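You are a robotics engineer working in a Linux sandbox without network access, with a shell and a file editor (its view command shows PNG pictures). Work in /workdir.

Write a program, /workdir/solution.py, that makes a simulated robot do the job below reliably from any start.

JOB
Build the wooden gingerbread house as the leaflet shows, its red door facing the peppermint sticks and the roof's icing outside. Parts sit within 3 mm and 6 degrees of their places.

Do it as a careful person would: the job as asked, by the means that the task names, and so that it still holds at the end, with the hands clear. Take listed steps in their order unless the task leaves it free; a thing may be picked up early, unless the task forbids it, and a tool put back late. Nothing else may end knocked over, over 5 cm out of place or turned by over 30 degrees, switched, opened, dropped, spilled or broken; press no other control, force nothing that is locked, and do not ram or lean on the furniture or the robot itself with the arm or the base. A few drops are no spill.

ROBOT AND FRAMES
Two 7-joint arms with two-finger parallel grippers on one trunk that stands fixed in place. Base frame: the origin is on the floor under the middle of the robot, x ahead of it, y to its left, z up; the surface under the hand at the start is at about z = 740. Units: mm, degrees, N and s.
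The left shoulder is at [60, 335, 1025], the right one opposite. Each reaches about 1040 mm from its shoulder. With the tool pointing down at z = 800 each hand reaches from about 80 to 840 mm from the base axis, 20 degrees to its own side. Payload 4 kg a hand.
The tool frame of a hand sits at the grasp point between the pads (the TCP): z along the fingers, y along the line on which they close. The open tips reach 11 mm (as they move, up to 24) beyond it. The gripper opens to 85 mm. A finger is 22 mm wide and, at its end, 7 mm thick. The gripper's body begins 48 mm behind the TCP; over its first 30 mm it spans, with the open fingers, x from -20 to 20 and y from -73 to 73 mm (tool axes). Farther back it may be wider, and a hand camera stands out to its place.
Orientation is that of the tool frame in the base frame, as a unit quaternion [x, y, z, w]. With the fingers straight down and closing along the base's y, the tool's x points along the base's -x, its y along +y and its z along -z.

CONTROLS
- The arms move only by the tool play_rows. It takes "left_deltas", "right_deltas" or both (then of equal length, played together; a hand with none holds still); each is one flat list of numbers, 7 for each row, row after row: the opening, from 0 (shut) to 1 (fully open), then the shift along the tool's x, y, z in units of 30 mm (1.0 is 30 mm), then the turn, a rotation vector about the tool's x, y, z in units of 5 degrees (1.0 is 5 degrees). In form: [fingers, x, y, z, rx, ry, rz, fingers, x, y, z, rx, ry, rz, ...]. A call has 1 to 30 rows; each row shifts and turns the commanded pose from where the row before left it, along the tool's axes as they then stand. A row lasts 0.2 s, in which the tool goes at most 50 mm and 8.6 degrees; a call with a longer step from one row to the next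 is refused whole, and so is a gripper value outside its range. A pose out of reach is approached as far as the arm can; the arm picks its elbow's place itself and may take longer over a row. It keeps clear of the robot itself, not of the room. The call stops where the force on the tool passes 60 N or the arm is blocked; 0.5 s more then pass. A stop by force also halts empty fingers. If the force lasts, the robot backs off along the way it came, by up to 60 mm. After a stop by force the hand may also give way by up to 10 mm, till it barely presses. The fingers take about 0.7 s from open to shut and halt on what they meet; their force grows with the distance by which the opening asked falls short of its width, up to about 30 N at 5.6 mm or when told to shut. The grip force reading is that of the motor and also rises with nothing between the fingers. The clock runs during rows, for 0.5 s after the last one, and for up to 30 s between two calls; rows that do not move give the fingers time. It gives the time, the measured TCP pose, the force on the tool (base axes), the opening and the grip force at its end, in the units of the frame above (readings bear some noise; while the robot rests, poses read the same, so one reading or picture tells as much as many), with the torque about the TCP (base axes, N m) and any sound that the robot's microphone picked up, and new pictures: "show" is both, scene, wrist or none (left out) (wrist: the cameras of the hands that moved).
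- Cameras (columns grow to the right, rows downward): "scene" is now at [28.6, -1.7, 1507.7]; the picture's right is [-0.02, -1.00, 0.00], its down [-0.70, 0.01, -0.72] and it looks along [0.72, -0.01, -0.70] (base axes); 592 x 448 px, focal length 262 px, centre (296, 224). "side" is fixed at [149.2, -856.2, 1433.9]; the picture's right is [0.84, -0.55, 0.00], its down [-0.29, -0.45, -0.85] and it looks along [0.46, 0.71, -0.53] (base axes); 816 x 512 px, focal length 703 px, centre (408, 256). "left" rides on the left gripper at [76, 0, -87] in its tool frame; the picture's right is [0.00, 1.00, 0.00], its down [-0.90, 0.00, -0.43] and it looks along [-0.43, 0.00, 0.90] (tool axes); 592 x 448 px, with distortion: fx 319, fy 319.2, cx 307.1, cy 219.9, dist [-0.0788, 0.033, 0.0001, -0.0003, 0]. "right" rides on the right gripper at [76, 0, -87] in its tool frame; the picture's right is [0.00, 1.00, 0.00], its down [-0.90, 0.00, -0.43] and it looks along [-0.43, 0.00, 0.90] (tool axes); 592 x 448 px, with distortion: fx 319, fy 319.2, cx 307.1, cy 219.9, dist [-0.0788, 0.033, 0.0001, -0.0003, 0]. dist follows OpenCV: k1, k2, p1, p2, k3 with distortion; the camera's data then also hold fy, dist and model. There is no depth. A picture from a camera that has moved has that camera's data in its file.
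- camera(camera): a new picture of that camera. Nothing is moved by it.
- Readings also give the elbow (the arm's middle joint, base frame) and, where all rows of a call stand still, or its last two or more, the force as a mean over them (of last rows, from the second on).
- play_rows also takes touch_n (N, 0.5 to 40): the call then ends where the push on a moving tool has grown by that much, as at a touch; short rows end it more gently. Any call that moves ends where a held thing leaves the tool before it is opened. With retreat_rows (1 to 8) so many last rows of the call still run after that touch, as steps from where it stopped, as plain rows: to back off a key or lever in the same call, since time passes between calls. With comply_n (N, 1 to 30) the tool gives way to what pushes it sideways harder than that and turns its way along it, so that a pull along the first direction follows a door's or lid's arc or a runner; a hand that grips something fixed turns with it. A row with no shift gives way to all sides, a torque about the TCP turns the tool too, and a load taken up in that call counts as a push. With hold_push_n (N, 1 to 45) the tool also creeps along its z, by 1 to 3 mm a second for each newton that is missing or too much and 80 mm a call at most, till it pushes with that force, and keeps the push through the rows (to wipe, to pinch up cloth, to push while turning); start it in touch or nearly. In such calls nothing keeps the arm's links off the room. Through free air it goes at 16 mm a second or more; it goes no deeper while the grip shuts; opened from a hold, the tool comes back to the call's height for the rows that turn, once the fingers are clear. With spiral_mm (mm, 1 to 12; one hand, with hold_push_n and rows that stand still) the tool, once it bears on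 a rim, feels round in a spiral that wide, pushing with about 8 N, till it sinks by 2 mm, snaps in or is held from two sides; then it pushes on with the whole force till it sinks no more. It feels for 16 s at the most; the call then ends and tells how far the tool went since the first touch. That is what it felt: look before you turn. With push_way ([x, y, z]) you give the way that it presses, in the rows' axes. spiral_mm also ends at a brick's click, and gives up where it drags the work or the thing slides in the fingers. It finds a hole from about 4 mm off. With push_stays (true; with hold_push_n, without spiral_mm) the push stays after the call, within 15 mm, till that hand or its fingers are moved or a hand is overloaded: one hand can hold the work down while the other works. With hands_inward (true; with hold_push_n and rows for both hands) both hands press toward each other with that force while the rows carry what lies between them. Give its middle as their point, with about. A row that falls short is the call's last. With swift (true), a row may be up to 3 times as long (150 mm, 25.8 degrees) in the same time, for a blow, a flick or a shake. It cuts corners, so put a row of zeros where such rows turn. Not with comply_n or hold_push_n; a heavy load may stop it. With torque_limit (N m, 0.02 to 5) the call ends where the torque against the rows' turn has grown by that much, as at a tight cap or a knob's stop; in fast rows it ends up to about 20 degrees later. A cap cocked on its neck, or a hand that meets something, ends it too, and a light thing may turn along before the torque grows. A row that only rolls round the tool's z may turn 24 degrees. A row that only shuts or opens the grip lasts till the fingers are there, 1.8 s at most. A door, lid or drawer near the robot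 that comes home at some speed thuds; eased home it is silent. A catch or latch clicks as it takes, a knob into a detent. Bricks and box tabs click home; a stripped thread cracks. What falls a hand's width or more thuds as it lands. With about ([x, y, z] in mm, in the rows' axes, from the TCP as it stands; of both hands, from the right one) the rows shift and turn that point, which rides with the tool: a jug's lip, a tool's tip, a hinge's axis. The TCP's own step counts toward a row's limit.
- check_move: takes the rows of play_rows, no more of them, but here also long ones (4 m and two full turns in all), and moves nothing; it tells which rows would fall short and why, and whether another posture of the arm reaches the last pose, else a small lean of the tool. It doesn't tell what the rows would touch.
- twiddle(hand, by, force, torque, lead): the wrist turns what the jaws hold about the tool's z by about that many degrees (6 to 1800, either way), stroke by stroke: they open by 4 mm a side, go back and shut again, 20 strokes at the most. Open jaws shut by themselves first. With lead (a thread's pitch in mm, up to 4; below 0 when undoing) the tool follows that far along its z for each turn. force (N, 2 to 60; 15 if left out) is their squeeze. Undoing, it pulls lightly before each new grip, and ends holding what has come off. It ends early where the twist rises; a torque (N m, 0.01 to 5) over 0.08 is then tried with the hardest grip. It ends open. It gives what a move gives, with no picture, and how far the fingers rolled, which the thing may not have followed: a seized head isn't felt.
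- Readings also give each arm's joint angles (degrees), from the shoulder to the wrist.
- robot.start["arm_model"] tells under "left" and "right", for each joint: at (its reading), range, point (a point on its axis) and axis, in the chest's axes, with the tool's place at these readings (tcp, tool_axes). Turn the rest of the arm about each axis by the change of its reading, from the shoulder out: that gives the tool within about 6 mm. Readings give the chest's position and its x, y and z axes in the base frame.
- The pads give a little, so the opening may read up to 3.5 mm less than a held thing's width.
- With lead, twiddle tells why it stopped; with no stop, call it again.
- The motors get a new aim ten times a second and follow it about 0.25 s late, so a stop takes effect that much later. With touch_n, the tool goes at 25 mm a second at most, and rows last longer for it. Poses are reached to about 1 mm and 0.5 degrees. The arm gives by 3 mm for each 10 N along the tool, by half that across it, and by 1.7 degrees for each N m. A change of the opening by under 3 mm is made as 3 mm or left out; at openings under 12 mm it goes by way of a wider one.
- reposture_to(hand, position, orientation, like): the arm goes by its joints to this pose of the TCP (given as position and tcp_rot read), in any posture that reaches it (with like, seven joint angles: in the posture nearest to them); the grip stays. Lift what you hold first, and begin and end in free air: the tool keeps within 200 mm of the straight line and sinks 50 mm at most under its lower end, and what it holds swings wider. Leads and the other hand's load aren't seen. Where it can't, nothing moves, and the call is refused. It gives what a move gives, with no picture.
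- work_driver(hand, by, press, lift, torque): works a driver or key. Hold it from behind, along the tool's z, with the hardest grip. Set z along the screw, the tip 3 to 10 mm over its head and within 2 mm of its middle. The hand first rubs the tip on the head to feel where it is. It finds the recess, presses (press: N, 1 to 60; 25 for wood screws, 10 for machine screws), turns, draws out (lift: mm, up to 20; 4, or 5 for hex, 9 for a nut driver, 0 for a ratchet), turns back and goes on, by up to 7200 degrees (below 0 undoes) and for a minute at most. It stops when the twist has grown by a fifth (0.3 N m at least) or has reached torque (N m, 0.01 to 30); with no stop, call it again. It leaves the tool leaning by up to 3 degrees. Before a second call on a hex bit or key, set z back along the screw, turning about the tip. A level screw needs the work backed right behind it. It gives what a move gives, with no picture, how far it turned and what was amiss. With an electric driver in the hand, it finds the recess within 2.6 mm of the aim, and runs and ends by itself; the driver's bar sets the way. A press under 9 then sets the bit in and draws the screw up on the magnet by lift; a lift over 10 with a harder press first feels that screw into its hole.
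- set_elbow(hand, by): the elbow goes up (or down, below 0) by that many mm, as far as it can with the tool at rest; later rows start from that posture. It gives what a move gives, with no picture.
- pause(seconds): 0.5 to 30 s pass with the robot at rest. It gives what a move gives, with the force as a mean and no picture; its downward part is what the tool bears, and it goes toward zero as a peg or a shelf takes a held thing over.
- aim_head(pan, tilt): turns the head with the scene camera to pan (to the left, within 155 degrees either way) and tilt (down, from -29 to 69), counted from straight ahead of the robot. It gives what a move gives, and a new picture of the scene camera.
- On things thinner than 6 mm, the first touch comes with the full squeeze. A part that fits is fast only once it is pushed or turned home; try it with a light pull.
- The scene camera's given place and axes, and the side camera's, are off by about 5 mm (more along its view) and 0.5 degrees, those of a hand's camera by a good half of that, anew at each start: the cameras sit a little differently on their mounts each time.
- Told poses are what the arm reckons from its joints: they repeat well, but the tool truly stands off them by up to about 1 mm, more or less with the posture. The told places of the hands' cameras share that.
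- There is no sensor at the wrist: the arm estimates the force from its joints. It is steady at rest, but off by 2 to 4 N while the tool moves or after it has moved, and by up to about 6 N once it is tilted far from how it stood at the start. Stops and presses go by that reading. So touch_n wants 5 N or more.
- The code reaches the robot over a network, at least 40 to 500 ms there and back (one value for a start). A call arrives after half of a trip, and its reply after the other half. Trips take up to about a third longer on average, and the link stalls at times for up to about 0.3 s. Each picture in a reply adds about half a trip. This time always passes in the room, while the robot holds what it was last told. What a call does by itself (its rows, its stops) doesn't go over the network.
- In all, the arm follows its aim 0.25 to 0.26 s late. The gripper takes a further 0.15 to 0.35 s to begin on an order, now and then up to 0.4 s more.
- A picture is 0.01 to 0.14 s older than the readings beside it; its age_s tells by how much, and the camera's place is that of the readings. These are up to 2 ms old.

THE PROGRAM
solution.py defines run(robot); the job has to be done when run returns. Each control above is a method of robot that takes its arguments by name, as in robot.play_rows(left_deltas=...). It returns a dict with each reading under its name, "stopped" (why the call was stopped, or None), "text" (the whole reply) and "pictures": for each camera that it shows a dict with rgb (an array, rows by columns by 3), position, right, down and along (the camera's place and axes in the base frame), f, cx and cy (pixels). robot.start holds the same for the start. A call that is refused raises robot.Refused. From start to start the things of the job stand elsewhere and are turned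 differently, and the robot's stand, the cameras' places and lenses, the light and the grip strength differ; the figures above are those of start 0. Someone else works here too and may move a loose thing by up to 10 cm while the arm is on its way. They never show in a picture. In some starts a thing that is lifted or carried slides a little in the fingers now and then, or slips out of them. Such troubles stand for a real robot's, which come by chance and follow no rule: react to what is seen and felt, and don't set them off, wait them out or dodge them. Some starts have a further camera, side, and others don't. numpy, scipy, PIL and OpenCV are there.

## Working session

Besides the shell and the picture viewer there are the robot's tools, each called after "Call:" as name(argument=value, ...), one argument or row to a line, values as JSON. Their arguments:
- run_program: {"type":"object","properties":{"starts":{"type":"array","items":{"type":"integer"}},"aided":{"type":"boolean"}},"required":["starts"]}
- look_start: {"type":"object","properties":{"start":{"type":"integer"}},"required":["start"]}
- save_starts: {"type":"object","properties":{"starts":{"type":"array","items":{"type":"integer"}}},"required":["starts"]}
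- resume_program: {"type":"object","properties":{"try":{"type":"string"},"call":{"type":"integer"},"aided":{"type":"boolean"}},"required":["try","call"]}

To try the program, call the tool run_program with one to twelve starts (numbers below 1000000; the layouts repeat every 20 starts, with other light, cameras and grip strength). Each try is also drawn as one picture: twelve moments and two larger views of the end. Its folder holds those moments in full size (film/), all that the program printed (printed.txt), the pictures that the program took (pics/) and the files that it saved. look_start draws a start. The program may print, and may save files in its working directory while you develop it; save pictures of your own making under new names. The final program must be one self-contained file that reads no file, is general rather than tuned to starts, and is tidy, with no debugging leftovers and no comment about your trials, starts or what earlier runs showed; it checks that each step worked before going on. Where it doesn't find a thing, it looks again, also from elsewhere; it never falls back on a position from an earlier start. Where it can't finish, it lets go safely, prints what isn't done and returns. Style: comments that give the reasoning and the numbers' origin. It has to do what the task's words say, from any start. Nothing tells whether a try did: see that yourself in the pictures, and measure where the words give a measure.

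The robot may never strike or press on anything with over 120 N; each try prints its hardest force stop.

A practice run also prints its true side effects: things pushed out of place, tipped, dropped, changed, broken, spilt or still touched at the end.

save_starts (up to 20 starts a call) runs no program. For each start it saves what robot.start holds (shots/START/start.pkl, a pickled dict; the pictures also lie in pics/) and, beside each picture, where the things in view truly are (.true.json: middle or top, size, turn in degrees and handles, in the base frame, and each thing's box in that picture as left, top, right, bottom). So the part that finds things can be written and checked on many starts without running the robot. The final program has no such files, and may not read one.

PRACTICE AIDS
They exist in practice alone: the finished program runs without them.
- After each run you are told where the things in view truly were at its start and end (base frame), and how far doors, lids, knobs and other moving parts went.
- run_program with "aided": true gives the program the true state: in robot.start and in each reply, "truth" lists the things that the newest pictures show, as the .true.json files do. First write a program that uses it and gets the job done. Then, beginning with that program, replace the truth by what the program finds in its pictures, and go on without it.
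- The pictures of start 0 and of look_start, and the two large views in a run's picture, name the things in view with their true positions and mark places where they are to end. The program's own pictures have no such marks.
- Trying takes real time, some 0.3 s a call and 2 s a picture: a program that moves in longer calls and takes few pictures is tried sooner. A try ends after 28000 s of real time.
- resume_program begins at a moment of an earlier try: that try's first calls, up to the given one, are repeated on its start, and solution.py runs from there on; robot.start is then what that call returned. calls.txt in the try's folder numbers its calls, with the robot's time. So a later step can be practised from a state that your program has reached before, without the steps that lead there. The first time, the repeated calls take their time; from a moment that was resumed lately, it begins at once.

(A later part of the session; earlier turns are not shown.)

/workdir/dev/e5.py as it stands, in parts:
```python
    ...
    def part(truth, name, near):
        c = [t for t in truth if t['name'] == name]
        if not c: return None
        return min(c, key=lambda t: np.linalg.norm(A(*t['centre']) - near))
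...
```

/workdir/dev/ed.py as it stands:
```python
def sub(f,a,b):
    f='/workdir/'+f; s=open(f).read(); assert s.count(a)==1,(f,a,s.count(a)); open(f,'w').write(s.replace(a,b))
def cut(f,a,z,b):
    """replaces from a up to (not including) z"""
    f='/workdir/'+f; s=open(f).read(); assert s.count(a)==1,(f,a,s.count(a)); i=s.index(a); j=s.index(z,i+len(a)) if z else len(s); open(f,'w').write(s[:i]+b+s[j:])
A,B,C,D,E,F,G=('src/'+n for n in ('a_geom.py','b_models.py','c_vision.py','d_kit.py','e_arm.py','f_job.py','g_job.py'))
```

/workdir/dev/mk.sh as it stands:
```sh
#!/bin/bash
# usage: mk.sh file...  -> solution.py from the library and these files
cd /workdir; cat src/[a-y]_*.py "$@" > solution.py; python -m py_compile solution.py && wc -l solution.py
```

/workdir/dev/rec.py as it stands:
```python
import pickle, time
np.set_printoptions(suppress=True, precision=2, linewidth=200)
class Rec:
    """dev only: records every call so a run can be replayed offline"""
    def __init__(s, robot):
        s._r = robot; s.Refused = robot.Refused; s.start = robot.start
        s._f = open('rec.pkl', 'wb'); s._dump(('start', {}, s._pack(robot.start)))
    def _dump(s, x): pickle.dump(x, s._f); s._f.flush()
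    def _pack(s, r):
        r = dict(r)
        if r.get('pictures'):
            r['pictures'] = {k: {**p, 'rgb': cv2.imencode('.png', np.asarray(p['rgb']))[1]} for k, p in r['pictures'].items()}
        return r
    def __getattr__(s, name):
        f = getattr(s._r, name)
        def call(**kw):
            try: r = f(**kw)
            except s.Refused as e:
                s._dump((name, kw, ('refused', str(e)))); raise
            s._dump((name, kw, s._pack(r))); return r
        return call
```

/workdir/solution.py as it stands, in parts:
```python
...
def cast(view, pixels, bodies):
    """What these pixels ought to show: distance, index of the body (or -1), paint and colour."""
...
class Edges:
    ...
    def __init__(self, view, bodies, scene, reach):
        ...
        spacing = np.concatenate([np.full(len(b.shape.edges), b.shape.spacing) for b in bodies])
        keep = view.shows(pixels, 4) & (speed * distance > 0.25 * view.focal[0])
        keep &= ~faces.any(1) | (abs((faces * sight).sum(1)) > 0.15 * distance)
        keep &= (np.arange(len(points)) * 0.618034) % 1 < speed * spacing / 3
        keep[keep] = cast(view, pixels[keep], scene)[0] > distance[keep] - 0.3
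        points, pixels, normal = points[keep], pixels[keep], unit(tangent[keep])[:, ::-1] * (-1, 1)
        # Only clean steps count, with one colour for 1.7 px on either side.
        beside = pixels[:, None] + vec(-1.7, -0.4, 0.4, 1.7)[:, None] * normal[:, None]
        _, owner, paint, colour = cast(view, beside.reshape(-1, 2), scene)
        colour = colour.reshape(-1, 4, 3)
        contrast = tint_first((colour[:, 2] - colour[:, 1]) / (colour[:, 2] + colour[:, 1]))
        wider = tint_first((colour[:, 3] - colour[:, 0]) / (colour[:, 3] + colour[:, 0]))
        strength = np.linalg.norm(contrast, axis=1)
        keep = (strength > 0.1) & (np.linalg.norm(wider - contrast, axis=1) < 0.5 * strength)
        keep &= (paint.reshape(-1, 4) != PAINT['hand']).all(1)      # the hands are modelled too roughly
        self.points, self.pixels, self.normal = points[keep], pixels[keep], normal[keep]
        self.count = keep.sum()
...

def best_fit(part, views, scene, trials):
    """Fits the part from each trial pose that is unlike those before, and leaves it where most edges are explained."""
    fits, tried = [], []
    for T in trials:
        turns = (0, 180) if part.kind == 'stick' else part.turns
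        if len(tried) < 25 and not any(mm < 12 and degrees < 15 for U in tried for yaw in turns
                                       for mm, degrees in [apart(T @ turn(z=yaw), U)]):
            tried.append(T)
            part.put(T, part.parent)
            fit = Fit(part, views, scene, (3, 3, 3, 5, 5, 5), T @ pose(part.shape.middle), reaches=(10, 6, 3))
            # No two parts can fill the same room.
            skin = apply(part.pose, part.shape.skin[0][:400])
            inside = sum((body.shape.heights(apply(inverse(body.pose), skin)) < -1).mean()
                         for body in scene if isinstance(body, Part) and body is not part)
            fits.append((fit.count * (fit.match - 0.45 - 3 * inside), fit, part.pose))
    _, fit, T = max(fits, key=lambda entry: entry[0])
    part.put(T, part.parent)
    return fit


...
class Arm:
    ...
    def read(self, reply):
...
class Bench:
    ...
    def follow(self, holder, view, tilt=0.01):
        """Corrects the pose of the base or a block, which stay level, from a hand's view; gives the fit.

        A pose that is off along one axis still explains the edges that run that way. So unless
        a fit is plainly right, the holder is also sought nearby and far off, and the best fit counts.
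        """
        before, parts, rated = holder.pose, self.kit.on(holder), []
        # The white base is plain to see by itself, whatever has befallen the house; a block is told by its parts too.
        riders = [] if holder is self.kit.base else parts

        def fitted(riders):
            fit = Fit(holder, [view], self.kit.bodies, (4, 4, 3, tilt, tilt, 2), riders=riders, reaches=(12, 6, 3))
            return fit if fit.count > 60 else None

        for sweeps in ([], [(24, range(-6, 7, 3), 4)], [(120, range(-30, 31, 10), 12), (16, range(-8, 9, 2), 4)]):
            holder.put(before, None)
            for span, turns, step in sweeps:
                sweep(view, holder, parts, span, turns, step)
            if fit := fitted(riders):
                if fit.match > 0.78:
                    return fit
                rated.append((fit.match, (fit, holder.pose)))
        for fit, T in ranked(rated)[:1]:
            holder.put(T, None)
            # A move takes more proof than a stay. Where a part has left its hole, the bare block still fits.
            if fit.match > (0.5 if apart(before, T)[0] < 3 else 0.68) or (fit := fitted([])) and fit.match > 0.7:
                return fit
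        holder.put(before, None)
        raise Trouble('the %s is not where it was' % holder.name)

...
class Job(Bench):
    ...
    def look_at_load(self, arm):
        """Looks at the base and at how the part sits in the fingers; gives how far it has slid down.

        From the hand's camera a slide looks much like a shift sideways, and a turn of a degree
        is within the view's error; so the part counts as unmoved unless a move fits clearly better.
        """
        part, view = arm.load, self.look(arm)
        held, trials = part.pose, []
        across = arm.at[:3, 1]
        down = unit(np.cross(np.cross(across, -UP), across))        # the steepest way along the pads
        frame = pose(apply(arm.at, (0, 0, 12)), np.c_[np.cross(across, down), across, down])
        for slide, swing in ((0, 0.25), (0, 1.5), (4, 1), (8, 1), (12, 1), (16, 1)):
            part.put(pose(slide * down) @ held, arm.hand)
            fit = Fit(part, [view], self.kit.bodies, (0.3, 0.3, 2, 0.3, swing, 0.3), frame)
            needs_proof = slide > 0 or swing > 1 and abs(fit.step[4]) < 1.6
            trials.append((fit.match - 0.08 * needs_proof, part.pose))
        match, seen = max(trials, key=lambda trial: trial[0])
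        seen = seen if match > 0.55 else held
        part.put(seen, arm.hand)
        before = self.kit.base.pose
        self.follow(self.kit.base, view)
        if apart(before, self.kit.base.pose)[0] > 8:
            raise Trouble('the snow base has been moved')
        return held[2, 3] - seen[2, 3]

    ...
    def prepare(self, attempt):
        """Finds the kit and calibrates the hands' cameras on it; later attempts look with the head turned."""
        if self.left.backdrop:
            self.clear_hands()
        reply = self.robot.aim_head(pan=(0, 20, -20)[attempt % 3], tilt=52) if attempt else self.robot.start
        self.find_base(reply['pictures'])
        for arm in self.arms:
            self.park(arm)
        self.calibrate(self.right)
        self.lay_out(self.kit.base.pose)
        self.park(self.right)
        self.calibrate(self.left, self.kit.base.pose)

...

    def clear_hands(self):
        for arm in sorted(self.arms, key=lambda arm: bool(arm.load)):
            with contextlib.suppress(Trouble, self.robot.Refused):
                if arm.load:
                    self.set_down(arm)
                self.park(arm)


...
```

```bash
cd /workdir && cat > /tmp/e.py <<'EOF'
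exec(open('/workdir/dev/ed.py').read())
sub(G,"""        if self.left.backdrop:
            self.clear_hands()
""","""        self.clear_hands()
""")
sub(G,"""    def clear_hands(self):
        for arm in sorted(self.arms, key=lambda arm: bool(arm.load)):
""","""    def clear_hands(self):
        \"\"\"Leaves both hands empty and out of the way. Till the kit is found they stay where they started.\"\"\"
        for arm in sorted((arm for arm in self.arms if arm.backdrop), key=lambda arm: bool(arm.load)):
""")
EOF
python /tmp/e.py; dev/mk.sh; python - <<'EOF'
import ast,re,collections
s=open('/workdir/solution.py').read(); t=ast.parse(s)
names=collections.Counter(re.findall(r'[A-Za-z_]\w*',re.sub(r'#.*','',s)))
for n in ast.walk(t):
    if isinstance(n,(ast.FunctionDef,ast.ClassDef)) and names[n.name]<2: print('unused def',n.name)
    if isinstance(n,ast.Attribute) and isinstance(n.ctx,ast.Store) and names[n.attr]<2: print('unused attr',n.attr)
    if isinstance(n,ast.FunctionDef):
        st={x.id for x in ast.walk(n) if isinstance(x,ast.Name) and isinstance(x.ctx,ast.Store)}|{a.arg for a in n.args.args}
        ld={x.id for x in ast.walk(n) if isinstance(x,ast.Name) and isinstance(x.ctx,ast.Load)}
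        if st-ld-{'_','self'}: print(n.name,'unused',st-ld-{'_','self'})
for n in t.body:
    if isinstance(n,ast.Assign) and names[n.targets[0].id]<2: print('unused const',n.targets[0].id)
# undefined names
import builtins,symtable
glob={n.name for n in t.body if isinstance(n,(ast.FunctionDef,ast.ClassDef))}|{n.targets[0].id for n in t.body if isinstance(n,ast.Assign)}|{(a.asname or a.name) for n in t.body if isinstance(n,(ast.Import,ast.ImportFrom)) for a in n.names}
def walk(tb):
    for sym in tb.get_symbols():
        if sym.is_global() and sym.is_referenced() and sym.get_name() not in glob and not hasattr(builtins,sym.get_name()): print('undefined',tb.get_name(),sym.get_name())
    for c in tb.get_children(): walk(c)
walk(symtable.symtable(s,'x','exec'))
print(len(re.findall(r'\n\n\n\n',s)), [w for w in ('start ','trial','run ','debug','TODO','open(') if w in s])
EOF
grep -n -i -E 'trial|\bstarts?\b' solution.py | grep -E '#|"""' | cut -c1-160
```

```text
2047 solution.py
__init__ unused {'owner'}
undefined top number
undefined top name
0 ['start ', 'trial', 'run ']
763:        # Half of the poses start flat on a side or an edge, as most things come to lie.
783:    """Fits the part from each trial pose that is unlike those before, and leaves it where most edges are explained."""
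818:    """A part of the house. It starts at `seat` on its block; `place` is its pose on the base."""
1314:        """Like try_travel, but if need be it starts afresh from the easy posture."""
```

```bash
cd /workdir && cat > /tmp/e.py <<'EOF'
exec(open('/workdir/dev/ed.py').read())
sub(C,"_, owner, paint, colour = cast(view, beside","_, _, paint, colour = cast(view, beside")
sub(C,"def best_fit(part, views, scene, trials):","def best_fit(part, views, scene, guesses):")
sub(C,"from each trial pose that is unlike those before,","from each guessed pose that is unlike those before,")
sub(C,"and leaves it where most edges are explained.","and leaves it where most edges match.")
sub(C,"    for T in trials:","    for T in guesses:")
sub(G,"held, trials = part.pose, []","held, rated = part.pose, []")
sub(G,"trials.append((fit.match","rated.append((fit.match")
sub(G,"max(trials, key=lambda trial: trial[0])","max(rated, key=lambda pair: pair[0])")
EOF
python /tmp/e.py; dev/mk.sh; grep -c -i trial solution.py; md5sum solution.py
```

```text
2047 solution.py
0
31be862ff3eb4ff813449b55d061383d  solution.py
```

Call:
run_program(
  starts=[60,61,62,63,64,65,66,67,68,69],
)

```text
start 60: the program ran to its end; ended at 893 s after 635 calls; force stops 0; side effects: none; picture: runs/022_start60/film.png
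truly, at the start (base frame, mm): door gable middle [562.0, 250.0, 825.0], turned -90.0 degrees; window gable middle [614.0, 250.0, 825.0], turned -90.0 degrees; side wall panel middle [514.0, 250.0, 799.0], turned -90.0 degrees; side wall panel middle [464.0, 250.0, 799.0], turned -90.0 degrees; roof panel middle [617.0, -250.0, 801.0], turned -90.0 degrees; roof panel middle [567.0, -250.0, 801.0], turned -90.0 degrees; chimney middle [504.0, -250.0, 792.0], turned -90.0 degrees; fir tree middle [409.0, 290.0, 802.0], turned -90.0 degrees; fir tree middle [409.0, 210.0, 802.0], turned -90.0 degrees; peppermint stick middle [464.0, -195.0, 790.0], turned -90.0 degrees; peppermint stick middle [464.0, -305.0, 790.0], turned -90.0 degrees; red gumdrop middle [409.0, -305.0, 777.0], turned -90.0 degrees; yellow gumdrop middle [409.0, -195.0, 777.0], turned -90.0 degrees; green gumdrop middle [409.0, -250.0, 777.0], turned -90.0 degrees; slotted block middle [509.0, 250.0, 763.0], turned -90.0 degrees; snow base middle [499.0, 0.0, 764.0], turned -90.0 degrees
truly, at the end (base frame, mm): door gable middle [482.0, 1.0, 827.0], turned -90.0 degrees; window gable middle [574.0, 1.0, 827.0], turned -90.0 degrees; side wall panel middle [529.0, -50.0, 801.0], turned -180.0 degrees; side wall panel middle [529.0, 50.0, 801.0], turned -180.0 degrees; roof panel middle [530.0, 33.0, 865.0], turned 180.0 degrees; roof panel middle [529.0, -32.0, 865.0], turned 0.0 degrees; chimney middle [529.0, 1.0, 902.0], turned -90.0 degrees; fir tree middle [477.0, -98.0, 804.0], turned -90.0 degrees; fir tree middle [477.0, 98.0, 804.0], turned -90.0 degrees; peppermint stick middle [452.0, 32.0, 792.0], turned 0.0 degrees; peppermint stick middle [452.0, -31.0, 792.0], turned 140.0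 degrees; red gumdrop middle [423.0, 80.0, 779.0], turned -30.0 degrees; yellow gumdrop middle [419.0, 1.0, 779.0], turned 0.0 degrees; green gumdrop middle [423.0, -80.0, 779.0], turned 15.0 degrees; slotted block middle [509.0, 250.0, 763.0], turned -90.0 degrees; slotted block middle [509.0, -250.0, 763.0], turned -90.0 degrees
the right stick slipped out of the fingers; trying again
the fingers did not get hold of the right stick; trying again
The house is built.

start 61: the program ran to its end; ended at 853 s after 569 calls; force stops 0; side effects: none; picture: runs/022_start61/film.png
truly, at the start (base frame, mm): door gable middle [462.0, 250.0, 825.0], turned -90.0 degrees; window gable middle [514.0, 250.0, 825.0], turned -90.0 degrees; side wall panel middle [414.0, 250.0, 799.0], turned -90.0 degrees; side wall panel middle [364.0, 250.0, 799.0], turned -90.0 degrees; roof panel middle [517.0, -250.0, 801.0], turned -90.0 degrees; roof panel middle [467.0, -250.0, 801.0], turned -90.0 degrees; chimney middle [404.0, -250.0, 792.0], turned -90.0 degrees; fir tree middle [309.0, 290.0, 802.0], turned -90.0 degrees; fir tree middle [309.0, 210.0, 802.0], turned -90.0 degrees; peppermint stick middle [364.0, -195.0, 790.0], turned -90.0 degrees; peppermint stick middle [364.0, -305.0, 790.0], turned -90.0 degrees; red gumdrop middle [309.0, -305.0, 777.0], turned -90.0 degrees; yellow gumdrop middle [309.0, -195.0, 777.0], turned -90.0 degrees; green gumdrop middle [309.0, -250.0, 777.0], turned -90.0 degrees; slotted block middle [409.0, -250.0, 763.0], turned -90.0 degrees; gingerbread house leaflet middle [755.0, -203.0, 873.0], turned -104.0 degrees
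truly, at the end (base frame, mm): door gable middle [381.0, 0.0, 827.0], turned -90.0 degrees; window gable middle [474.0, 0.0, 827.0], turned -90.0 degrees; side wall panel middle [429.0, -50.0, 801.0], turned 180.0 degrees; side wall panel middle [429.0, 50.0, 801.0], turned 0.0 degrees; roof panel middle [430.0, 33.0, 865.0], turned 180.0 degrees; roof panel middle [428.0, -33.0, 865.0], turned 0.0 degrees; chimney middle [429.0, 0.0, 902.0], turned -90.0 degrees; fir tree middle [377.0, -98.0, 804.0], turned -90.0 degrees; fir tree middle [377.0, 98.0, 804.0], turned -90.0 degrees; peppermint stick middle [352.0, 32.0, 792.0], turned 0.0 degrees; peppermint stick middle [352.0, -32.0, 792.0], turned 0.0 degrees; red gumdrop middle [323.0, 80.0, 779.0], turned -30.0 degrees; yellow gumdrop middle [319.0, 0.0, 779.0], turned 1.0 degrees; green gumdrop middle [323.0, -80.0, 779.0], turned 15.0 degrees; slotted block middle [409.0, 250.0, 763.0], turned -90.0 degrees; slotted block middle [409.0, -250.0, 763.0], turned -90.0 degrees
the left wall slipped out of the fingers; trying again
The house is built.

start 62: the program ran to its end; ended at 571 s after 422 calls; force stops 0; side effects: none; picture: runs/022_start62/film.png
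truly, at the start (base frame, mm): door gable middle [462.0, 200.0, 825.0], turned -90.0 degrees; window gable middle [514.0, 200.0, 825.0], turned -90.0 degrees; side wall panel middle [414.0, 200.0, 799.0], turned -90.0 degrees; side wall panel middle [364.0, 200.0, 799.0], turned -90.0 degrees; roof panel middle [517.0, -300.0, 801.0], turned -90.0 degrees; roof panel middle [467.0, -300.0, 801.0], turned -90.0 degrees; chimney middle [404.0, -300.0, 792.0], turned -90.0 degrees; fir tree middle [309.0, 240.0, 802.0], turned -90.0 degrees; fir tree middle [309.0, 160.0, 802.0], turned -90.0 degrees; peppermint stick middle [364.0, -245.0, 790.0], turned -90.0 degrees; peppermint stick middle [364.0, -355.0, 790.0], turned -90.0 degrees; red gumdrop middle [309.0, -355.0, 777.0], turned -90.0 degrees; yellow gumdrop middle [309.0, -245.0, 777.0], turned -90.0 degrees; green gumdrop middle [309.0, -300.0, 777.0], turned -90.0 degrees; slotted block middle [409.0, -300.0, 763.0], turned -90.0 degrees; slotted block middle [409.0, 200.0, 763.0], turned -90.0 degrees
truly, at the end (base frame, mm): door gable middle [383.0, -50.0, 827.0], turned -90.0 degrees; window gable middle [475.0, -50.0, 827.0], turned -90.0 degrees; side wall panel middle [429.0, -100.0, 801.0], turned -180.0 degrees; side wall panel middle [429.0, 0.0, 801.0], turned -180.0 degrees; roof panel middle [429.0, -17.0, 865.0], turned 180.0 degrees; roof panel middle [429.0, -83.0, 865.0], turned 0.0 degrees; chimney middle [429.0, -50.0, 902.0], turned -90.0 degrees; fir tree middle [377.0, -148.0, 804.0], turned -90.0 degrees; fir tree middle [377.0, 48.0, 804.0], turned -90.0 degrees; peppermint stick middle [352.0, -18.0, 792.0], turned 0.0 degrees; peppermint stick middle [352.0, -81.0, 792.0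], turned 0.0 degrees; red gumdrop middle [323.0, 30.0, 779.0], turned -29.0 degrees; yellow gumdrop middle [319.0, -50.0, 779.0], turned -1.0 degrees; green gumdrop middle [323.0, -130.0, 779.0], turned 15.0 degrees; slotted block middle [409.0, 200.0, 763.0], turned -90.0 degrees; slotted block middle [409.0, -300.0, 763.0], turned -90.0 degrees
The house is built.

start 63: the program ran to its end; ended at 720 s after 516 calls; force stops 0; side effects: none; picture: runs/022_start63/film.png
truly, at the start (base frame, mm): door gable middle [512.0, 350.0, 825.0], turned -90.0 degrees; window gable middle [564.0, 350.0, 825.0], turned -90.0 degrees; side wall panel middle [464.0, 350.0, 799.0], turned -90.0 degrees; side wall panel middle [414.0, 350.0, 799.0], turned -90.0 degrees; roof panel middle [567.0, -150.0, 801.0], turned -90.0 degrees; roof panel middle [517.0, -150.0, 801.0], turned -90.0 degrees; chimney middle [454.0, -150.0, 792.0], turned -90.0 degrees; fir tree middle [359.0, 390.0, 802.0], turned -90.0 degrees; fir tree middle [359.0, 310.0, 802.0], turned -90.0 degrees; peppermint stick middle [414.0, -95.0, 790.0], turned -90.0 degrees; peppermint stick middle [414.0, -205.0, 790.0], turned -90.0 degrees; red gumdrop middle [359.0, -205.0, 777.0], turned -90.0 degrees; yellow gumdrop middle [359.0, -95.0, 777.0], turned -90.0 degrees; green gumdrop middle [359.0, -150.0, 777.0], turned -90.0 degrees; slotted block middle [459.0, 350.0, 763.0], turned -90.0 degrees; snow base middle [449.0, 100.0, 764.0], turned -90.0 degrees
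truly, at the end (base frame, mm): door gable middle [432.0, 100.0, 827.0], turned -90.0 degrees; window gable middle [524.0, 100.0, 827.0], turned -90.0 degrees; side wall panel middle [479.0, 50.0, 801.0], turned -180.0 degrees; side wall panel middle [479.0, 150.0, 801.0], turned -180.0 degrees; roof panel middle [479.0, 133.0, 865.0], turned -180.0 degrees; roof panel middle [478.0, 67.0, 865.0], turned 0.0 degrees; chimney middle [478.0, 100.0, 902.0], turned -90.0 degrees; fir tree middle [427.0, 2.0, 804.0], turned -90.0 degrees; fir tree middle [427.0, 198.0, 804.0], turned -90.0 degrees; peppermint stick middle [402.0, 132.0, 792.0], turned 0.0 degrees; peppermint stick middle [402.0, 68.0, 792.0], turned 0.0 degrees; red gumdrop middle [373.0, 180.0, 779.0], turned -34.0 degrees; yellow gumdrop middle [369.0, 100.0, 779.0], turned 0.0 degrees; green gumdrop middle [373.0, 21.0, 779.0], turned 15.0 degrees; slotted block middle [458.0, 350.0, 763.0], turned -90.0 degrees; slotted block middle [459.0, -150.0, 763.0], turned -90.0 degrees
the red gumdrop slipped out of the fingers; trying again
stopped in row 2 (right hand): the held thing left the tool; the commanded pose is now the measured one; trying again
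The house is built.

start 64: the program ran to its end; ended at 587 s after 435 calls; force stops 0; side effects: none; picture: runs/022_start64/film.png
truly, at the start (base frame, mm): door gable middle [462.0, 250.0, 825.0], turned -90.0 degrees; window gable middle [514.0, 250.0, 825.0], turned -90.0 degrees; side wall panel middle [414.0, 250.0, 799.0], turned -90.0 degrees; side wall panel middle [364.0, 250.0, 799.0], turned -90.0 degrees; roof panel middle [517.0, -250.0, 801.0], turned -90.0 degrees; roof panel middle [467.0, -250.0, 801.0], turned -90.0 degrees; chimney middle [404.0, -250.0, 792.0], turned -90.0 degrees; fir tree middle [309.0, 290.0, 802.0], turned -90.0 degrees; fir tree middle [309.0, 210.0, 802.0], turned -90.0 degrees; peppermint stick middle [364.0, -195.0, 790.0], turned -90.0 degrees; peppermint stick middle [364.0, -305.0, 790.0], turned -90.0 degrees; red gumdrop middle [309.0, -305.0, 777.0], turned -90.0 degrees; yellow gumdrop middle [309.0, -195.0, 777.0], turned -90.0 degrees; green gumdrop middle [309.0, -250.0, 777.0], turned -90.0 degrees; slotted block middle [409.0, 250.0, 763.0], turned -90.0 degrees; slotted block middle [409.0, -250.0, 763.0], turned -90.0 degrees
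truly, at the end (base frame, mm): door gable middle [382.0, 0.0, 827.0], turned -90.0 degrees; window gable middle [474.0, 0.0, 827.0], turned -90.0 degrees; side wall panel middle [429.0, -50.0, 801.0], turned -180.0 degrees; side wall panel middle [429.0, 50.0, 801.0], turned 180.0 degrees; roof panel middle [430.0, 33.0, 865.0], turned 180.0 degrees; roof panel middle [429.0, -33.0, 865.0], turned 0.0 degrees; chimney middle [429.0, 0.0, 902.0], turned -90.0 degrees; fir tree middle [377.0, -98.0, 804.0], turned -90.0 degrees; fir tree middle [377.0, 98.0, 804.0], turned -89.0 degrees; peppermint stick middle [352.0, 32.0, 792.0], turned -1.0 degrees; peppermint stick middle [352.0, -32.0, 792.0], turned 0.0 degrees; red gumdrop middle [323.0, 80.0, 779.0], turned -31.0 degrees; yellow gumdrop middle [319.0, 0.0, 779.0], turned 0.0 degrees; green gumdrop middle [323.0, -80.0, 779.0], turned 15.0 degrees; slotted block middle [409.0, 250.0, 763.0], turned -90.0 degrees; slotted block middle [409.0, -250.0, 763.0], turned -90.0 degrees
The house is built.

start 65: the program ran to its end; ended at 649 s after 433 calls; force stops 0; side effects: none; picture: runs/022_start65/film.png
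truly, at the start (base frame, mm): door gable middle [512.0, 300.0, 825.0], turned -90.0 degrees; window gable middle [564.0, 300.0, 825.0], turned -90.0 degrees; side wall panel middle [464.0, 300.0, 799.0], turned -90.0 degrees; side wall panel middle [414.0, 300.0, 799.0], turned -90.0 degrees; roof panel middle [567.0, -200.0, 801.0], turned -90.0 degrees; roof panel middle [517.0, -200.0, 801.0], turned -90.0 degrees; chimney middle [454.0, -200.0, 792.0], turned -90.0 degrees; fir tree middle [359.0, 340.0, 802.0], turned -90.0 degrees; fir tree middle [359.0, 260.0, 802.0], turned -90.0 degrees; peppermint stick middle [414.0, -145.0, 790.0], turned -90.0 degrees; peppermint stick middle [414.0, -255.0, 790.0], turned -90.0 degrees; red gumdrop middle [359.0, -255.0, 777.0], turned -90.0 degrees; yellow gumdrop middle [359.0, -145.0, 777.0], turned -90.0 degrees; green gumdrop middle [359.0, -200.0, 777.0], turned -90.0 degrees; slotted block middle [459.0, 300.0, 763.0], turned -90.0 degrees; slotted block middle [459.0, -200.0, 763.0], turned -90.0 degrees
truly, at the end (base frame, mm): door gable middle [432.0, 50.0, 827.0], turned -90.0 degrees; window gable middle [524.0, 50.0, 827.0], turned -90.0 degrees; side wall panel middle [479.0, 0.0, 801.0], turned 179.0 degrees; side wall panel middle [479.0, 100.0, 801.0], turned 180.0 degrees; roof panel middle [479.0, 83.0, 865.0], turned 180.0 degrees; roof panel middle [479.0, 17.0, 865.0], turned 0.0 degrees; chimney middle [480.0, 50.0, 902.0], turned -90.0 degrees; fir tree middle [427.0, -48.0, 804.0], turned -90.0 degrees; fir tree middle [427.0, 148.0, 804.0], turned -90.0 degrees; peppermint stick middle [402.0, 82.0, 792.0], turned 0.0 degrees; peppermint stick middle [402.0, 18.0, 792.0], turned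 0.0 degrees; red gumdrop middle [373.0, 130.0, 779.0], turned -30.0 degrees; yellow gumdrop middle [369.0, 50.0, 779.0], turned 0.0 degrees; green gumdrop middle [373.0, -30.0, 779.0], turned 15.0 degrees; slotted block middle [459.0, 300.0, 763.0], turned -90.0 degrees; slotted block middle [459.0, -200.0, 763.0], turned -90.0 degrees
The house is built.

start 66: the program ran to its end; ended at 598 s after 430 calls; force stops 0; side effects: none; picture: runs/022_start66/film.png
truly, at the start (base frame, mm): door gable middle [512.0, 300.0, 825.0], turned -90.0 degrees; window gable middle [564.0, 300.0, 825.0], turned -90.0 degrees; side wall panel middle [464.0, 300.0, 799.0], turned -90.0 degrees; side wall panel middle [414.0, 300.0, 799.0], turned -90.0 degrees; roof panel middle [567.0, -200.0, 801.0], turned -90.0 degrees; roof panel middle [517.0, -200.0, 801.0], turned -90.0 degrees; chimney middle [454.0, -200.0, 792.0], turned -90.0 degrees; fir tree middle [359.0, 340.0, 802.0], turned -90.0 degrees; fir tree middle [359.0, 260.0, 802.0], turned -90.0 degrees; peppermint stick middle [414.0, -145.0, 790.0], turned -90.0 degrees; peppermint stick middle [414.0, -255.0, 790.0], turned -90.0 degrees; red gumdrop middle [359.0, -255.0, 777.0], turned -90.0 degrees; yellow gumdrop middle [359.0, -145.0, 777.0], turned -90.0 degrees; green gumdrop middle [359.0, -200.0, 777.0], turned -90.0 degrees; slotted block middle [459.0, -200.0, 763.0], turned -90.0 degrees; slotted block middle [459.0, 300.0, 763.0], turned -90.0 degrees
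truly, at the end (base frame, mm): door gable middle [432.0, 50.0, 827.0], turned -90.0 degrees; window gable middle [524.0, 50.0, 827.0], turned -90.0 degrees; side wall panel middle [479.0, 0.0, 801.0], turned 180.0 degrees; side wall panel middle [479.0, 100.0, 801.0], turned 180.0 degrees; roof panel middle [479.0, 83.0, 865.0], turned -180.0 degrees; roof panel middle [479.0, 17.0, 865.0], turned 0.0 degrees; chimney middle [480.0, 50.0, 902.0], turned -90.0 degrees; fir tree middle [427.0, -48.0, 804.0], turned -90.0 degrees; fir tree middle [427.0, 148.0, 804.0], turned -90.0 degrees; peppermint stick middle [402.0, 82.0, 792.0], turned 0.0 degrees; peppermint stick middle [402.0, 18.0, 792.0], turned 0.0 degrees; red gumdrop middle [373.0, 130.0, 779.0], turned -30.0 degrees; yellow gumdrop middle [369.0, 50.0, 779.0], turned 0.0 degrees; green gumdrop middle [373.0, -30.0, 779.0], turned 15.0 degrees; slotted block middle [459.0, 300.0, 763.0], turned -90.0 degrees; slotted block middle [459.0, -200.0, 763.0], turned -90.0 degrees
The house is built.

start 67: the program ran to its end; ended at 633 s after 432 calls; force stops 0; side effects: none; picture: runs/022_start67/film.png
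truly, at the start (base frame, mm): door gable middle [512.0, 350.0, 825.0], turned -90.0 degrees; window gable middle [564.0, 350.0, 825.0], turned -90.0 degrees; side wall panel middle [464.0, 350.0, 799.0], turned -90.0 degrees; side wall panel middle [414.0, 350.0, 799.0], turned -90.0 degrees; roof panel middle [567.0, -150.0, 801.0], turned -90.0 degrees; roof panel middle [517.0, -150.0, 801.0], turned -90.0 degrees; chimney middle [454.0, -150.0, 792.0], turned -90.0 degrees; fir tree middle [359.0, 390.0, 802.0], turned -90.0 degrees; fir tree middle [359.0, 310.0, 802.0], turned -90.0 degrees; peppermint stick middle [414.0, -95.0, 790.0], turned -90.0 degrees; peppermint stick middle [414.0, -205.0, 790.0], turned -90.0 degrees; red gumdrop middle [359.0, -205.0, 777.0], turned -90.0 degrees; yellow gumdrop middle [359.0, -95.0, 777.0], turned -90.0 degrees; green gumdrop middle [359.0, -150.0, 777.0], turned -90.0 degrees; slotted block middle [459.0, 350.0, 763.0], turned -90.0 degrees; slotted block middle [459.0, -150.0, 763.0], turned -90.0 degrees
truly, at the end (base frame, mm): door gable middle [432.0, 100.0, 827.0], turned -90.0 degrees; window gable middle [524.0, 100.0, 827.0], turned -90.0 degrees; side wall panel middle [479.0, 50.0, 801.0], turned -180.0 degrees; side wall panel middle [479.0, 150.0, 801.0], turned -180.0 degrees; roof panel middle [480.0, 133.0, 865.0], turned 180.0 degrees; roof panel middle [478.0, 67.0, 865.0], turned 0.0 degrees; chimney middle [479.0, 100.0, 902.0], turned -90.0 degrees; fir tree middle [427.0, 2.0, 804.0], turned -90.0 degrees; fir tree middle [427.0, 198.0, 804.0], turned -90.0 degrees; peppermint stick middle [402.0, 132.0, 792.0], turned 0.0 degrees; peppermint stick middle [402.0, 68.0, 792.0], turned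 0.0 degrees; red gumdrop middle [373.0, 180.0, 779.0], turned -30.0 degrees; yellow gumdrop middle [369.0, 100.0, 779.0], turned 0.0 degrees; green gumdrop middle [373.0, 20.0, 779.0], turned 15.0 degrees; slotted block middle [459.0, 350.0, 763.0], turned -90.0 degrees; slotted block middle [459.0, -150.0, 763.0], turned -90.0 degrees
The house is built.

start 68: the program ran to its end; ended at 606 s after 436 calls; force stops 0; side effects: none; picture: runs/022_start68/film.png
truly, at the start (base frame, mm): door gable middle [512.0, 250.0, 825.0], turned -90.0 degrees; window gable middle [564.0, 250.0, 825.0], turned -90.0 degrees; side wall panel middle [464.0, 250.0, 799.0], turned -90.0 degrees; side wall panel middle [414.0, 250.0, 799.0], turned -90.0 degrees; roof panel middle [567.0, -250.0, 801.0], turned -90.0 degrees; roof panel middle [517.0, -250.0, 801.0], turned -90.0 degrees; chimney middle [454.0, -250.0, 792.0], turned -90.0 degrees; fir tree middle [359.0, 290.0, 802.0], turned -90.0 degrees; fir tree middle [359.0, 210.0, 802.0], turned -90.0 degrees; peppermint stick middle [414.0, -195.0, 790.0], turned -90.0 degrees; peppermint stick middle [414.0, -305.0, 790.0], turned -90.0 degrees; red gumdrop middle [359.0, -305.0, 777.0], turned -90.0 degrees; yellow gumdrop middle [359.0, -195.0, 777.0], turned -90.0 degrees; green gumdrop middle [359.0, -250.0, 777.0], turned -90.0 degrees; slotted block middle [459.0, 250.0, 763.0], turned -90.0 degrees; slotted block middle [459.0, -250.0, 763.0], turned -90.0 degrees
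truly, at the end (base frame, mm): door gable middle [432.0, 0.0, 827.0], turned -90.0 degrees; window gable middle [524.0, 0.0, 827.0], turned -90.0 degrees; side wall panel middle [479.0, -50.0, 801.0], turned -180.0 degrees; side wall panel middle [479.0, 50.0, 801.0], turned -180.0 degrees; roof panel middle [480.0, 33.0, 865.0], turned -180.0 degrees; roof panel middle [479.0, -33.0, 865.0], turned 0.0 degrees; chimney middle [480.0, 0.0, 902.0], turned -90.0 degrees; fir tree middle [427.0, -98.0, 804.0], turned -90.0 degrees; fir tree middle [427.0, 98.0, 804.0], turned -90.0 degrees; peppermint stick middle [402.0, 32.0, 792.0], turned 0.0 degrees; peppermint stick middle [402.0, -31.0, 792.0], turned 0.0 degrees; red gumdrop middle [373.0, 80.0, 779.0], turned -30.0 degrees; yellow gumdrop middle [369.0, 0.0, 779.0], turned 0.0 degrees; green gumdrop middle [373.0, -80.0, 779.0], turned 15.0 degrees; slotted block middle [459.0, 250.0, 763.0], turned -90.0 degrees; slotted block middle [460.0, -250.0, 763.0], turned -90.0 degrees
The house is built.

start 69: the program ran to its end; ended at 594 s after 429 calls; force stops 0; side effects: none; picture: runs/022_start69/film.png
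truly, at the start (base frame, mm): door gable middle [512.0, 200.0, 825.0], turned -90.0 degrees; window gable middle [564.0, 200.0, 825.0], turned -90.0 degrees; side wall panel middle [464.0, 200.0, 799.0], turned -90.0 degrees; side wall panel middle [414.0, 200.0, 799.0], turned -90.0 degrees; roof panel middle [567.0, -300.0, 801.0], turned -90.0 degrees; roof panel middle [517.0, -300.0, 801.0], turned -90.0 degrees; chimney middle [454.0, -300.0, 792.0], turned -90.0 degrees; fir tree middle [359.0, 240.0, 802.0], turned -90.0 degrees; fir tree middle [359.0, 160.0, 802.0], turned -90.0 degrees; peppermint stick middle [414.0, -245.0, 790.0], turned -90.0 degrees; peppermint stick middle [414.0, -355.0, 790.0], turned -90.0 degrees; red gumdrop middle [359.0, -355.0, 777.0], turned -90.0 degrees; yellow gumdrop middle [359.0, -245.0, 777.0], turned -90.0 degrees; green gumdrop middle [359.0, -300.0, 777.0], turned -90.0 degrees; slotted block middle [459.0, -300.0, 763.0], turned -90.0 degrees; slotted block middle [459.0, 200.0, 763.0], turned -90.0 degrees
truly, at the end (base frame, mm): door gable middle [432.0, -50.0, 827.0], turned -90.0 degrees; window gable middle [524.0, -50.0, 827.0], turned -90.0 degrees; side wall panel middle [479.0, -100.0, 801.0], turned 180.0 degrees; side wall panel middle [479.0, 0.0, 801.0], turned 179.0 degrees; roof panel middle [480.0, -17.0, 865.0], turned -180.0 degrees; roof panel middle [479.0, -83.0, 865.0], turned 0.0 degrees; chimney middle [479.0, -50.0, 902.0], turned -90.0 degrees; fir tree middle [427.0, -148.0, 804.0], turned -90.0 degrees; fir tree middle [427.0, 48.0, 804.0], turned -90.0 degrees; peppermint stick middle [402.0, -18.0, 792.0], turned 0.0 degrees; peppermint stick middle [402.0, -82.0, 792.0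], turned 0.0 degrees; red gumdrop middle [373.0, 30.0, 779.0], turned -30.0 degrees; yellow gumdrop middle [369.0, -50.0, 779.0], turned 0.0 degrees; green gumdrop middle [373.0, -130.0, 779.0], turned 15.0 degrees; slotted block middle [459.0, 200.0, 763.0], turned -90.0 degrees; slotted block middle [459.0, -300.0, 763.0], turned -90.0 degrees
The house is built.
```

```bash
cd /workdir; mkdir -p keep && cp solution.py keep/solution_022.py && cp -r src keep/src_022; ls runs/022_start63 runs/022_start63/film; grep -n -i -E 'left the tool|thud' runs/022_start6[013]/calls.txt | cut -c1-250; head -c 900 runs/022_start63/calls.txt
```

```text
runs/022_start63:
calls.txt
film
film.png
pics
printed.txt
solution.py

runs/022_start63/film:
00_0s.png
01_35s.png
02_57s.png
03_92s.png
04_131s.png
05_186s.png
06_229s.png
07_318s.png
08_438s.png
09_578s.png
10_641s.png
11_720s.png
1 1.2 s check_move
2 5.4 s play_rows
3 6.7 s reposture_to
4 6.8 s check_move
5 11.1 s play_rows
6 14.0 s reposture_to
7 14.1 s check_move
8 17.9 s play_rows
9 19.0 s pause
10 19.1 s camera
11 19.3 s check_move
12 23.9 s play_rows
13 25.0 s pause
14 25.1 s camera
15 25.3 s check_move
16 29.9 s play_rows
17 31.0 s pause
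18 31.1 s camera
19 31.4 s check_move
20 35.1 s play_rows
21 36.3 s pause
22 36.4 s camera
23 36.8 s check_move
24 40.4 s play_rows
25 40.5 s check_move
26 44.1 s play_rows
27 45.2 s pause
28 45.3 s camera
29 45.5 s check_move
30 50.1 s play_rows
31 51.4 s pause
32 51.5 s camera
33 51.7 s check_move
34 55.5 s play_rows
35 56.6 s pause
36 56.7 s camera
37 56.9 s check_move
38 61.5 s play_rows
39 62.6 s pause
40 62.7 s camera
41 63.1 s check_move
42 66.7 s play_rows
43 67.8 s pause
44 67.9 s camera
45 68.9 s play_rows
46 70.9 s play_rows
47 72.1 s play_rows
48 73.5 s play_row
```

View /workdir/runs/022_start63/film.png

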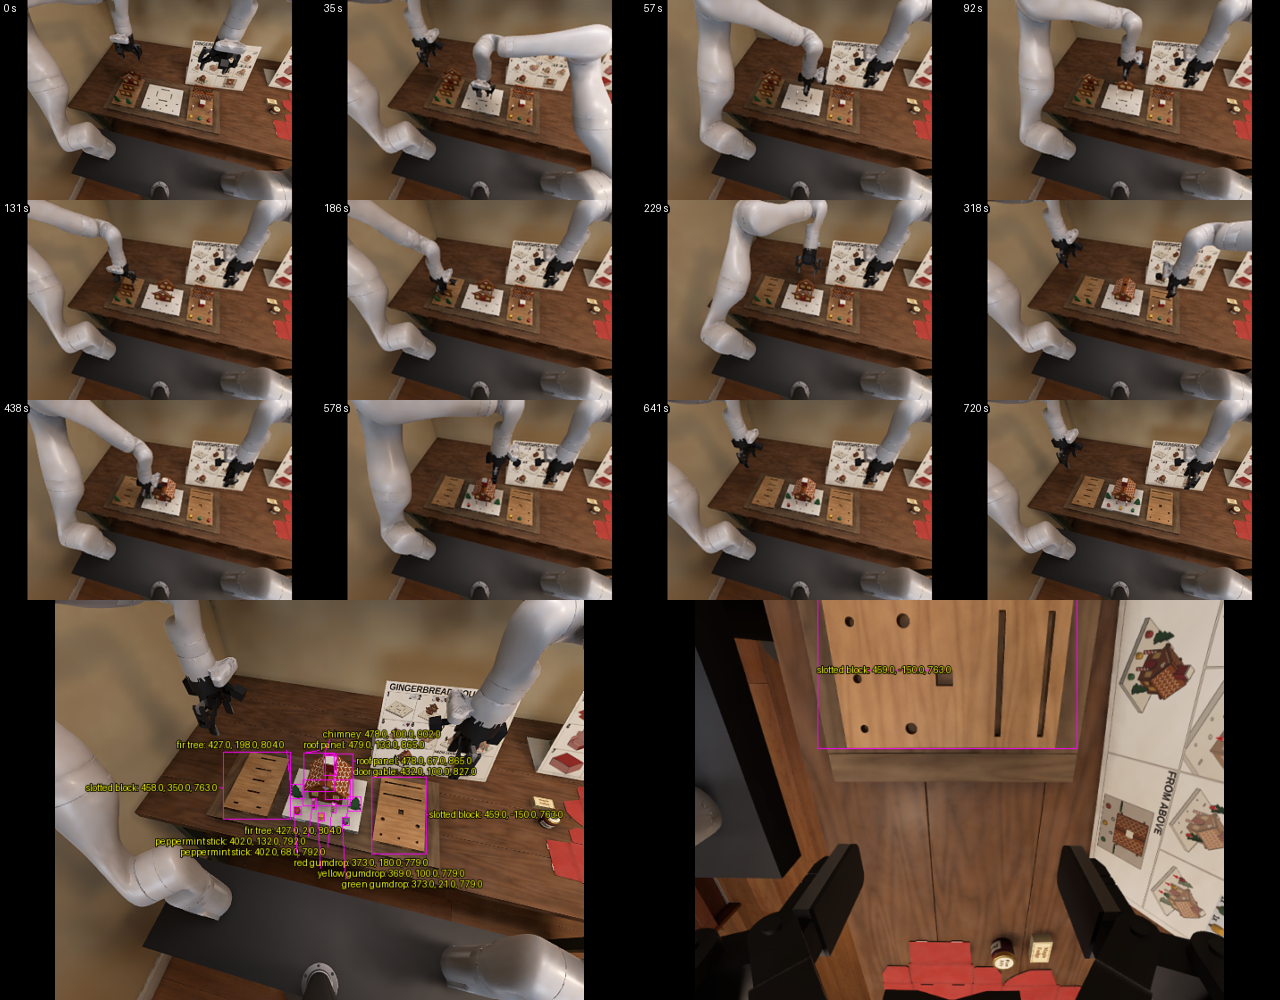

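```bash
cd /workdir && ls runs/022_start63/pics | tail -8; cat > dev/last.py <<'EOF'
# last.py run-prefix out [index]: the last inspection picture of each try, cut round the house
import glob,sys,cv2,numpy as np,re
ims=[]; k=int(sys.argv[3]) if len(sys.argv)>3 else -3
for d in sorted(glob.glob('/workdir/runs/%s_*'%sys.argv[1])):
    fs=sorted(glob.glob(d+'/pics/*.png'),key=lambda f:int(re.findall(r'(\d+)_\w+\.png',f)[0]))
    im=cv2.imread(fs[k])[20:420,96:516]; im=cv2.rotate((255*(im/255.)**0.8).astype(np.uint8),cv2.ROTATE_180)
    cv2.putText(im,d.split('_')[-1],(4,16),0,0.6,(0,255,255),1); ims.append(im)
while len(ims)%4: ims.append(0*ims[0])
cv2.imwrite(sys.argv[2],np.vstack([np.hstack(ims[i:i+4]) for i in range(0,len(ims),4)]))
EOF
python dev/last.py 022 /tmp/a.png -1
```

```text
553_right.json
553_right.png
557_right.json
557_right.png
561_right.json
561_right.png
567_right.json
567_right.png
```

View /tmp/a.png

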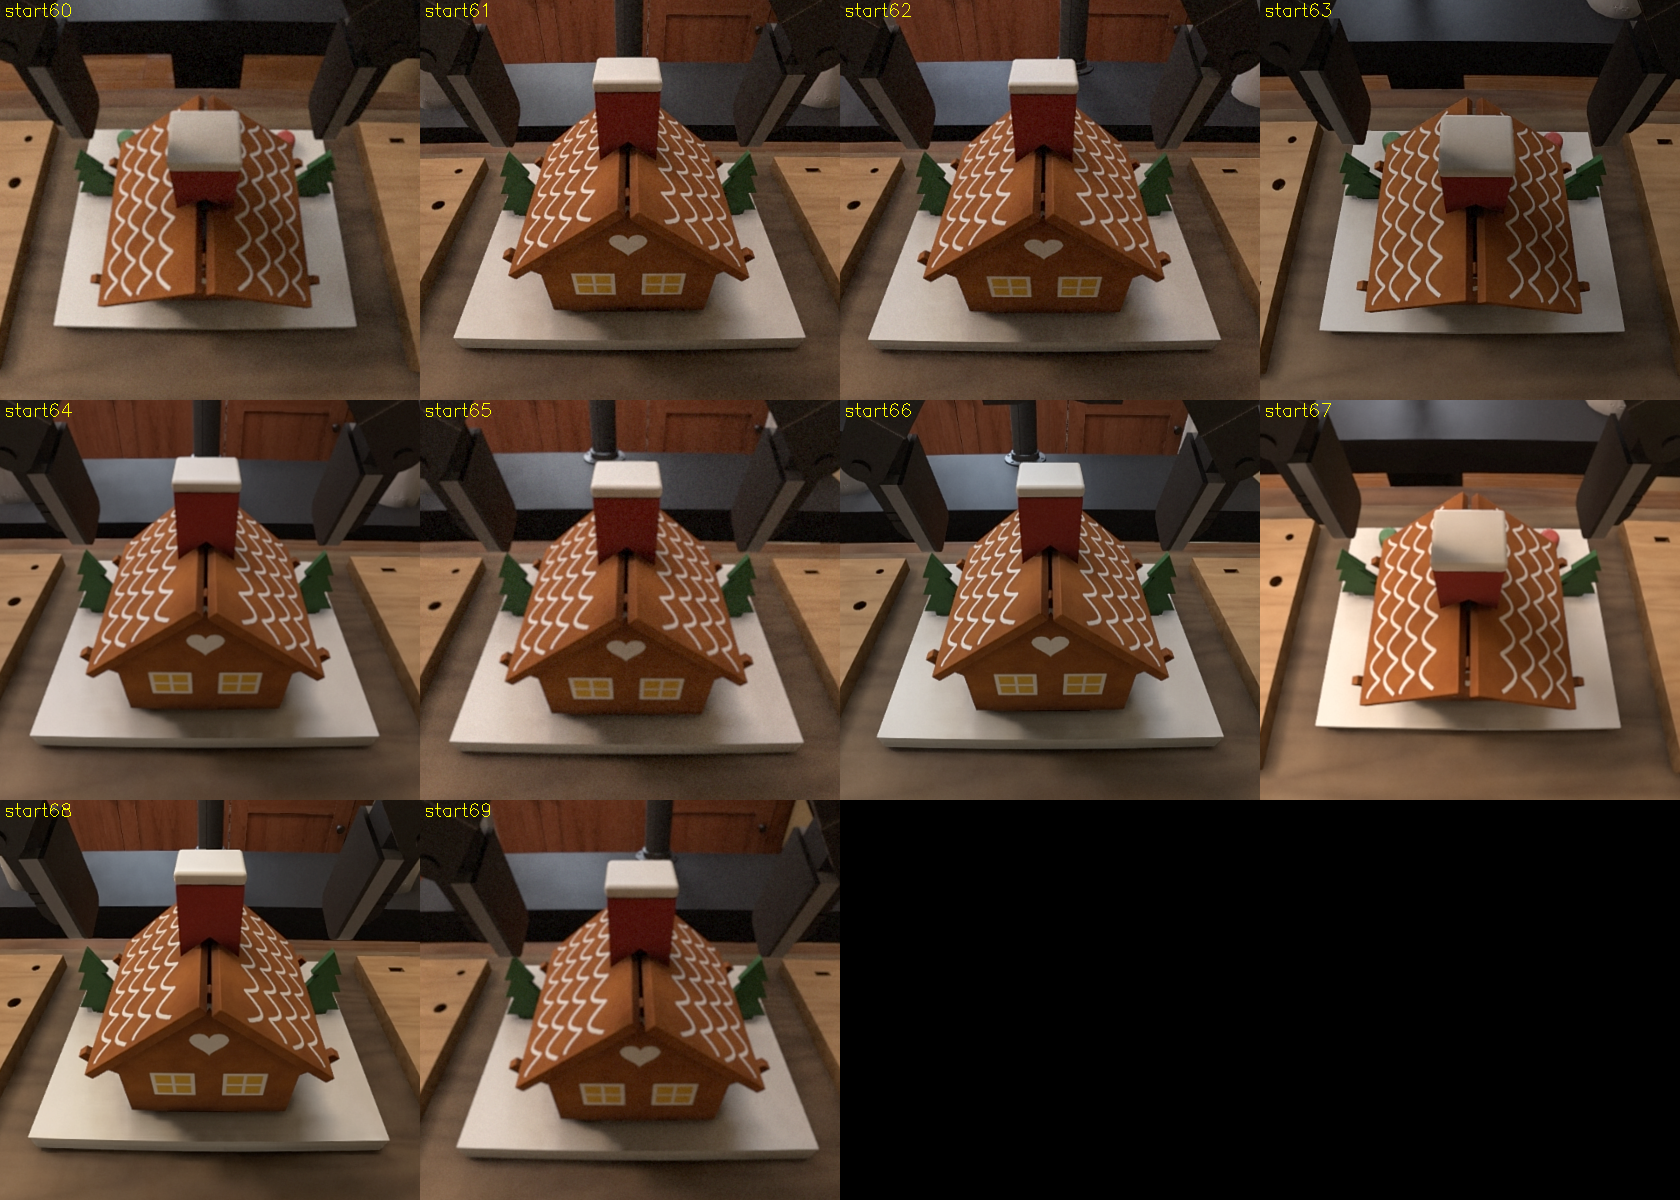

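```bash
cd /workdir && dev/mk.sh dev/rec.py dev/dbg.py
```

```text
2184 solution.py
```

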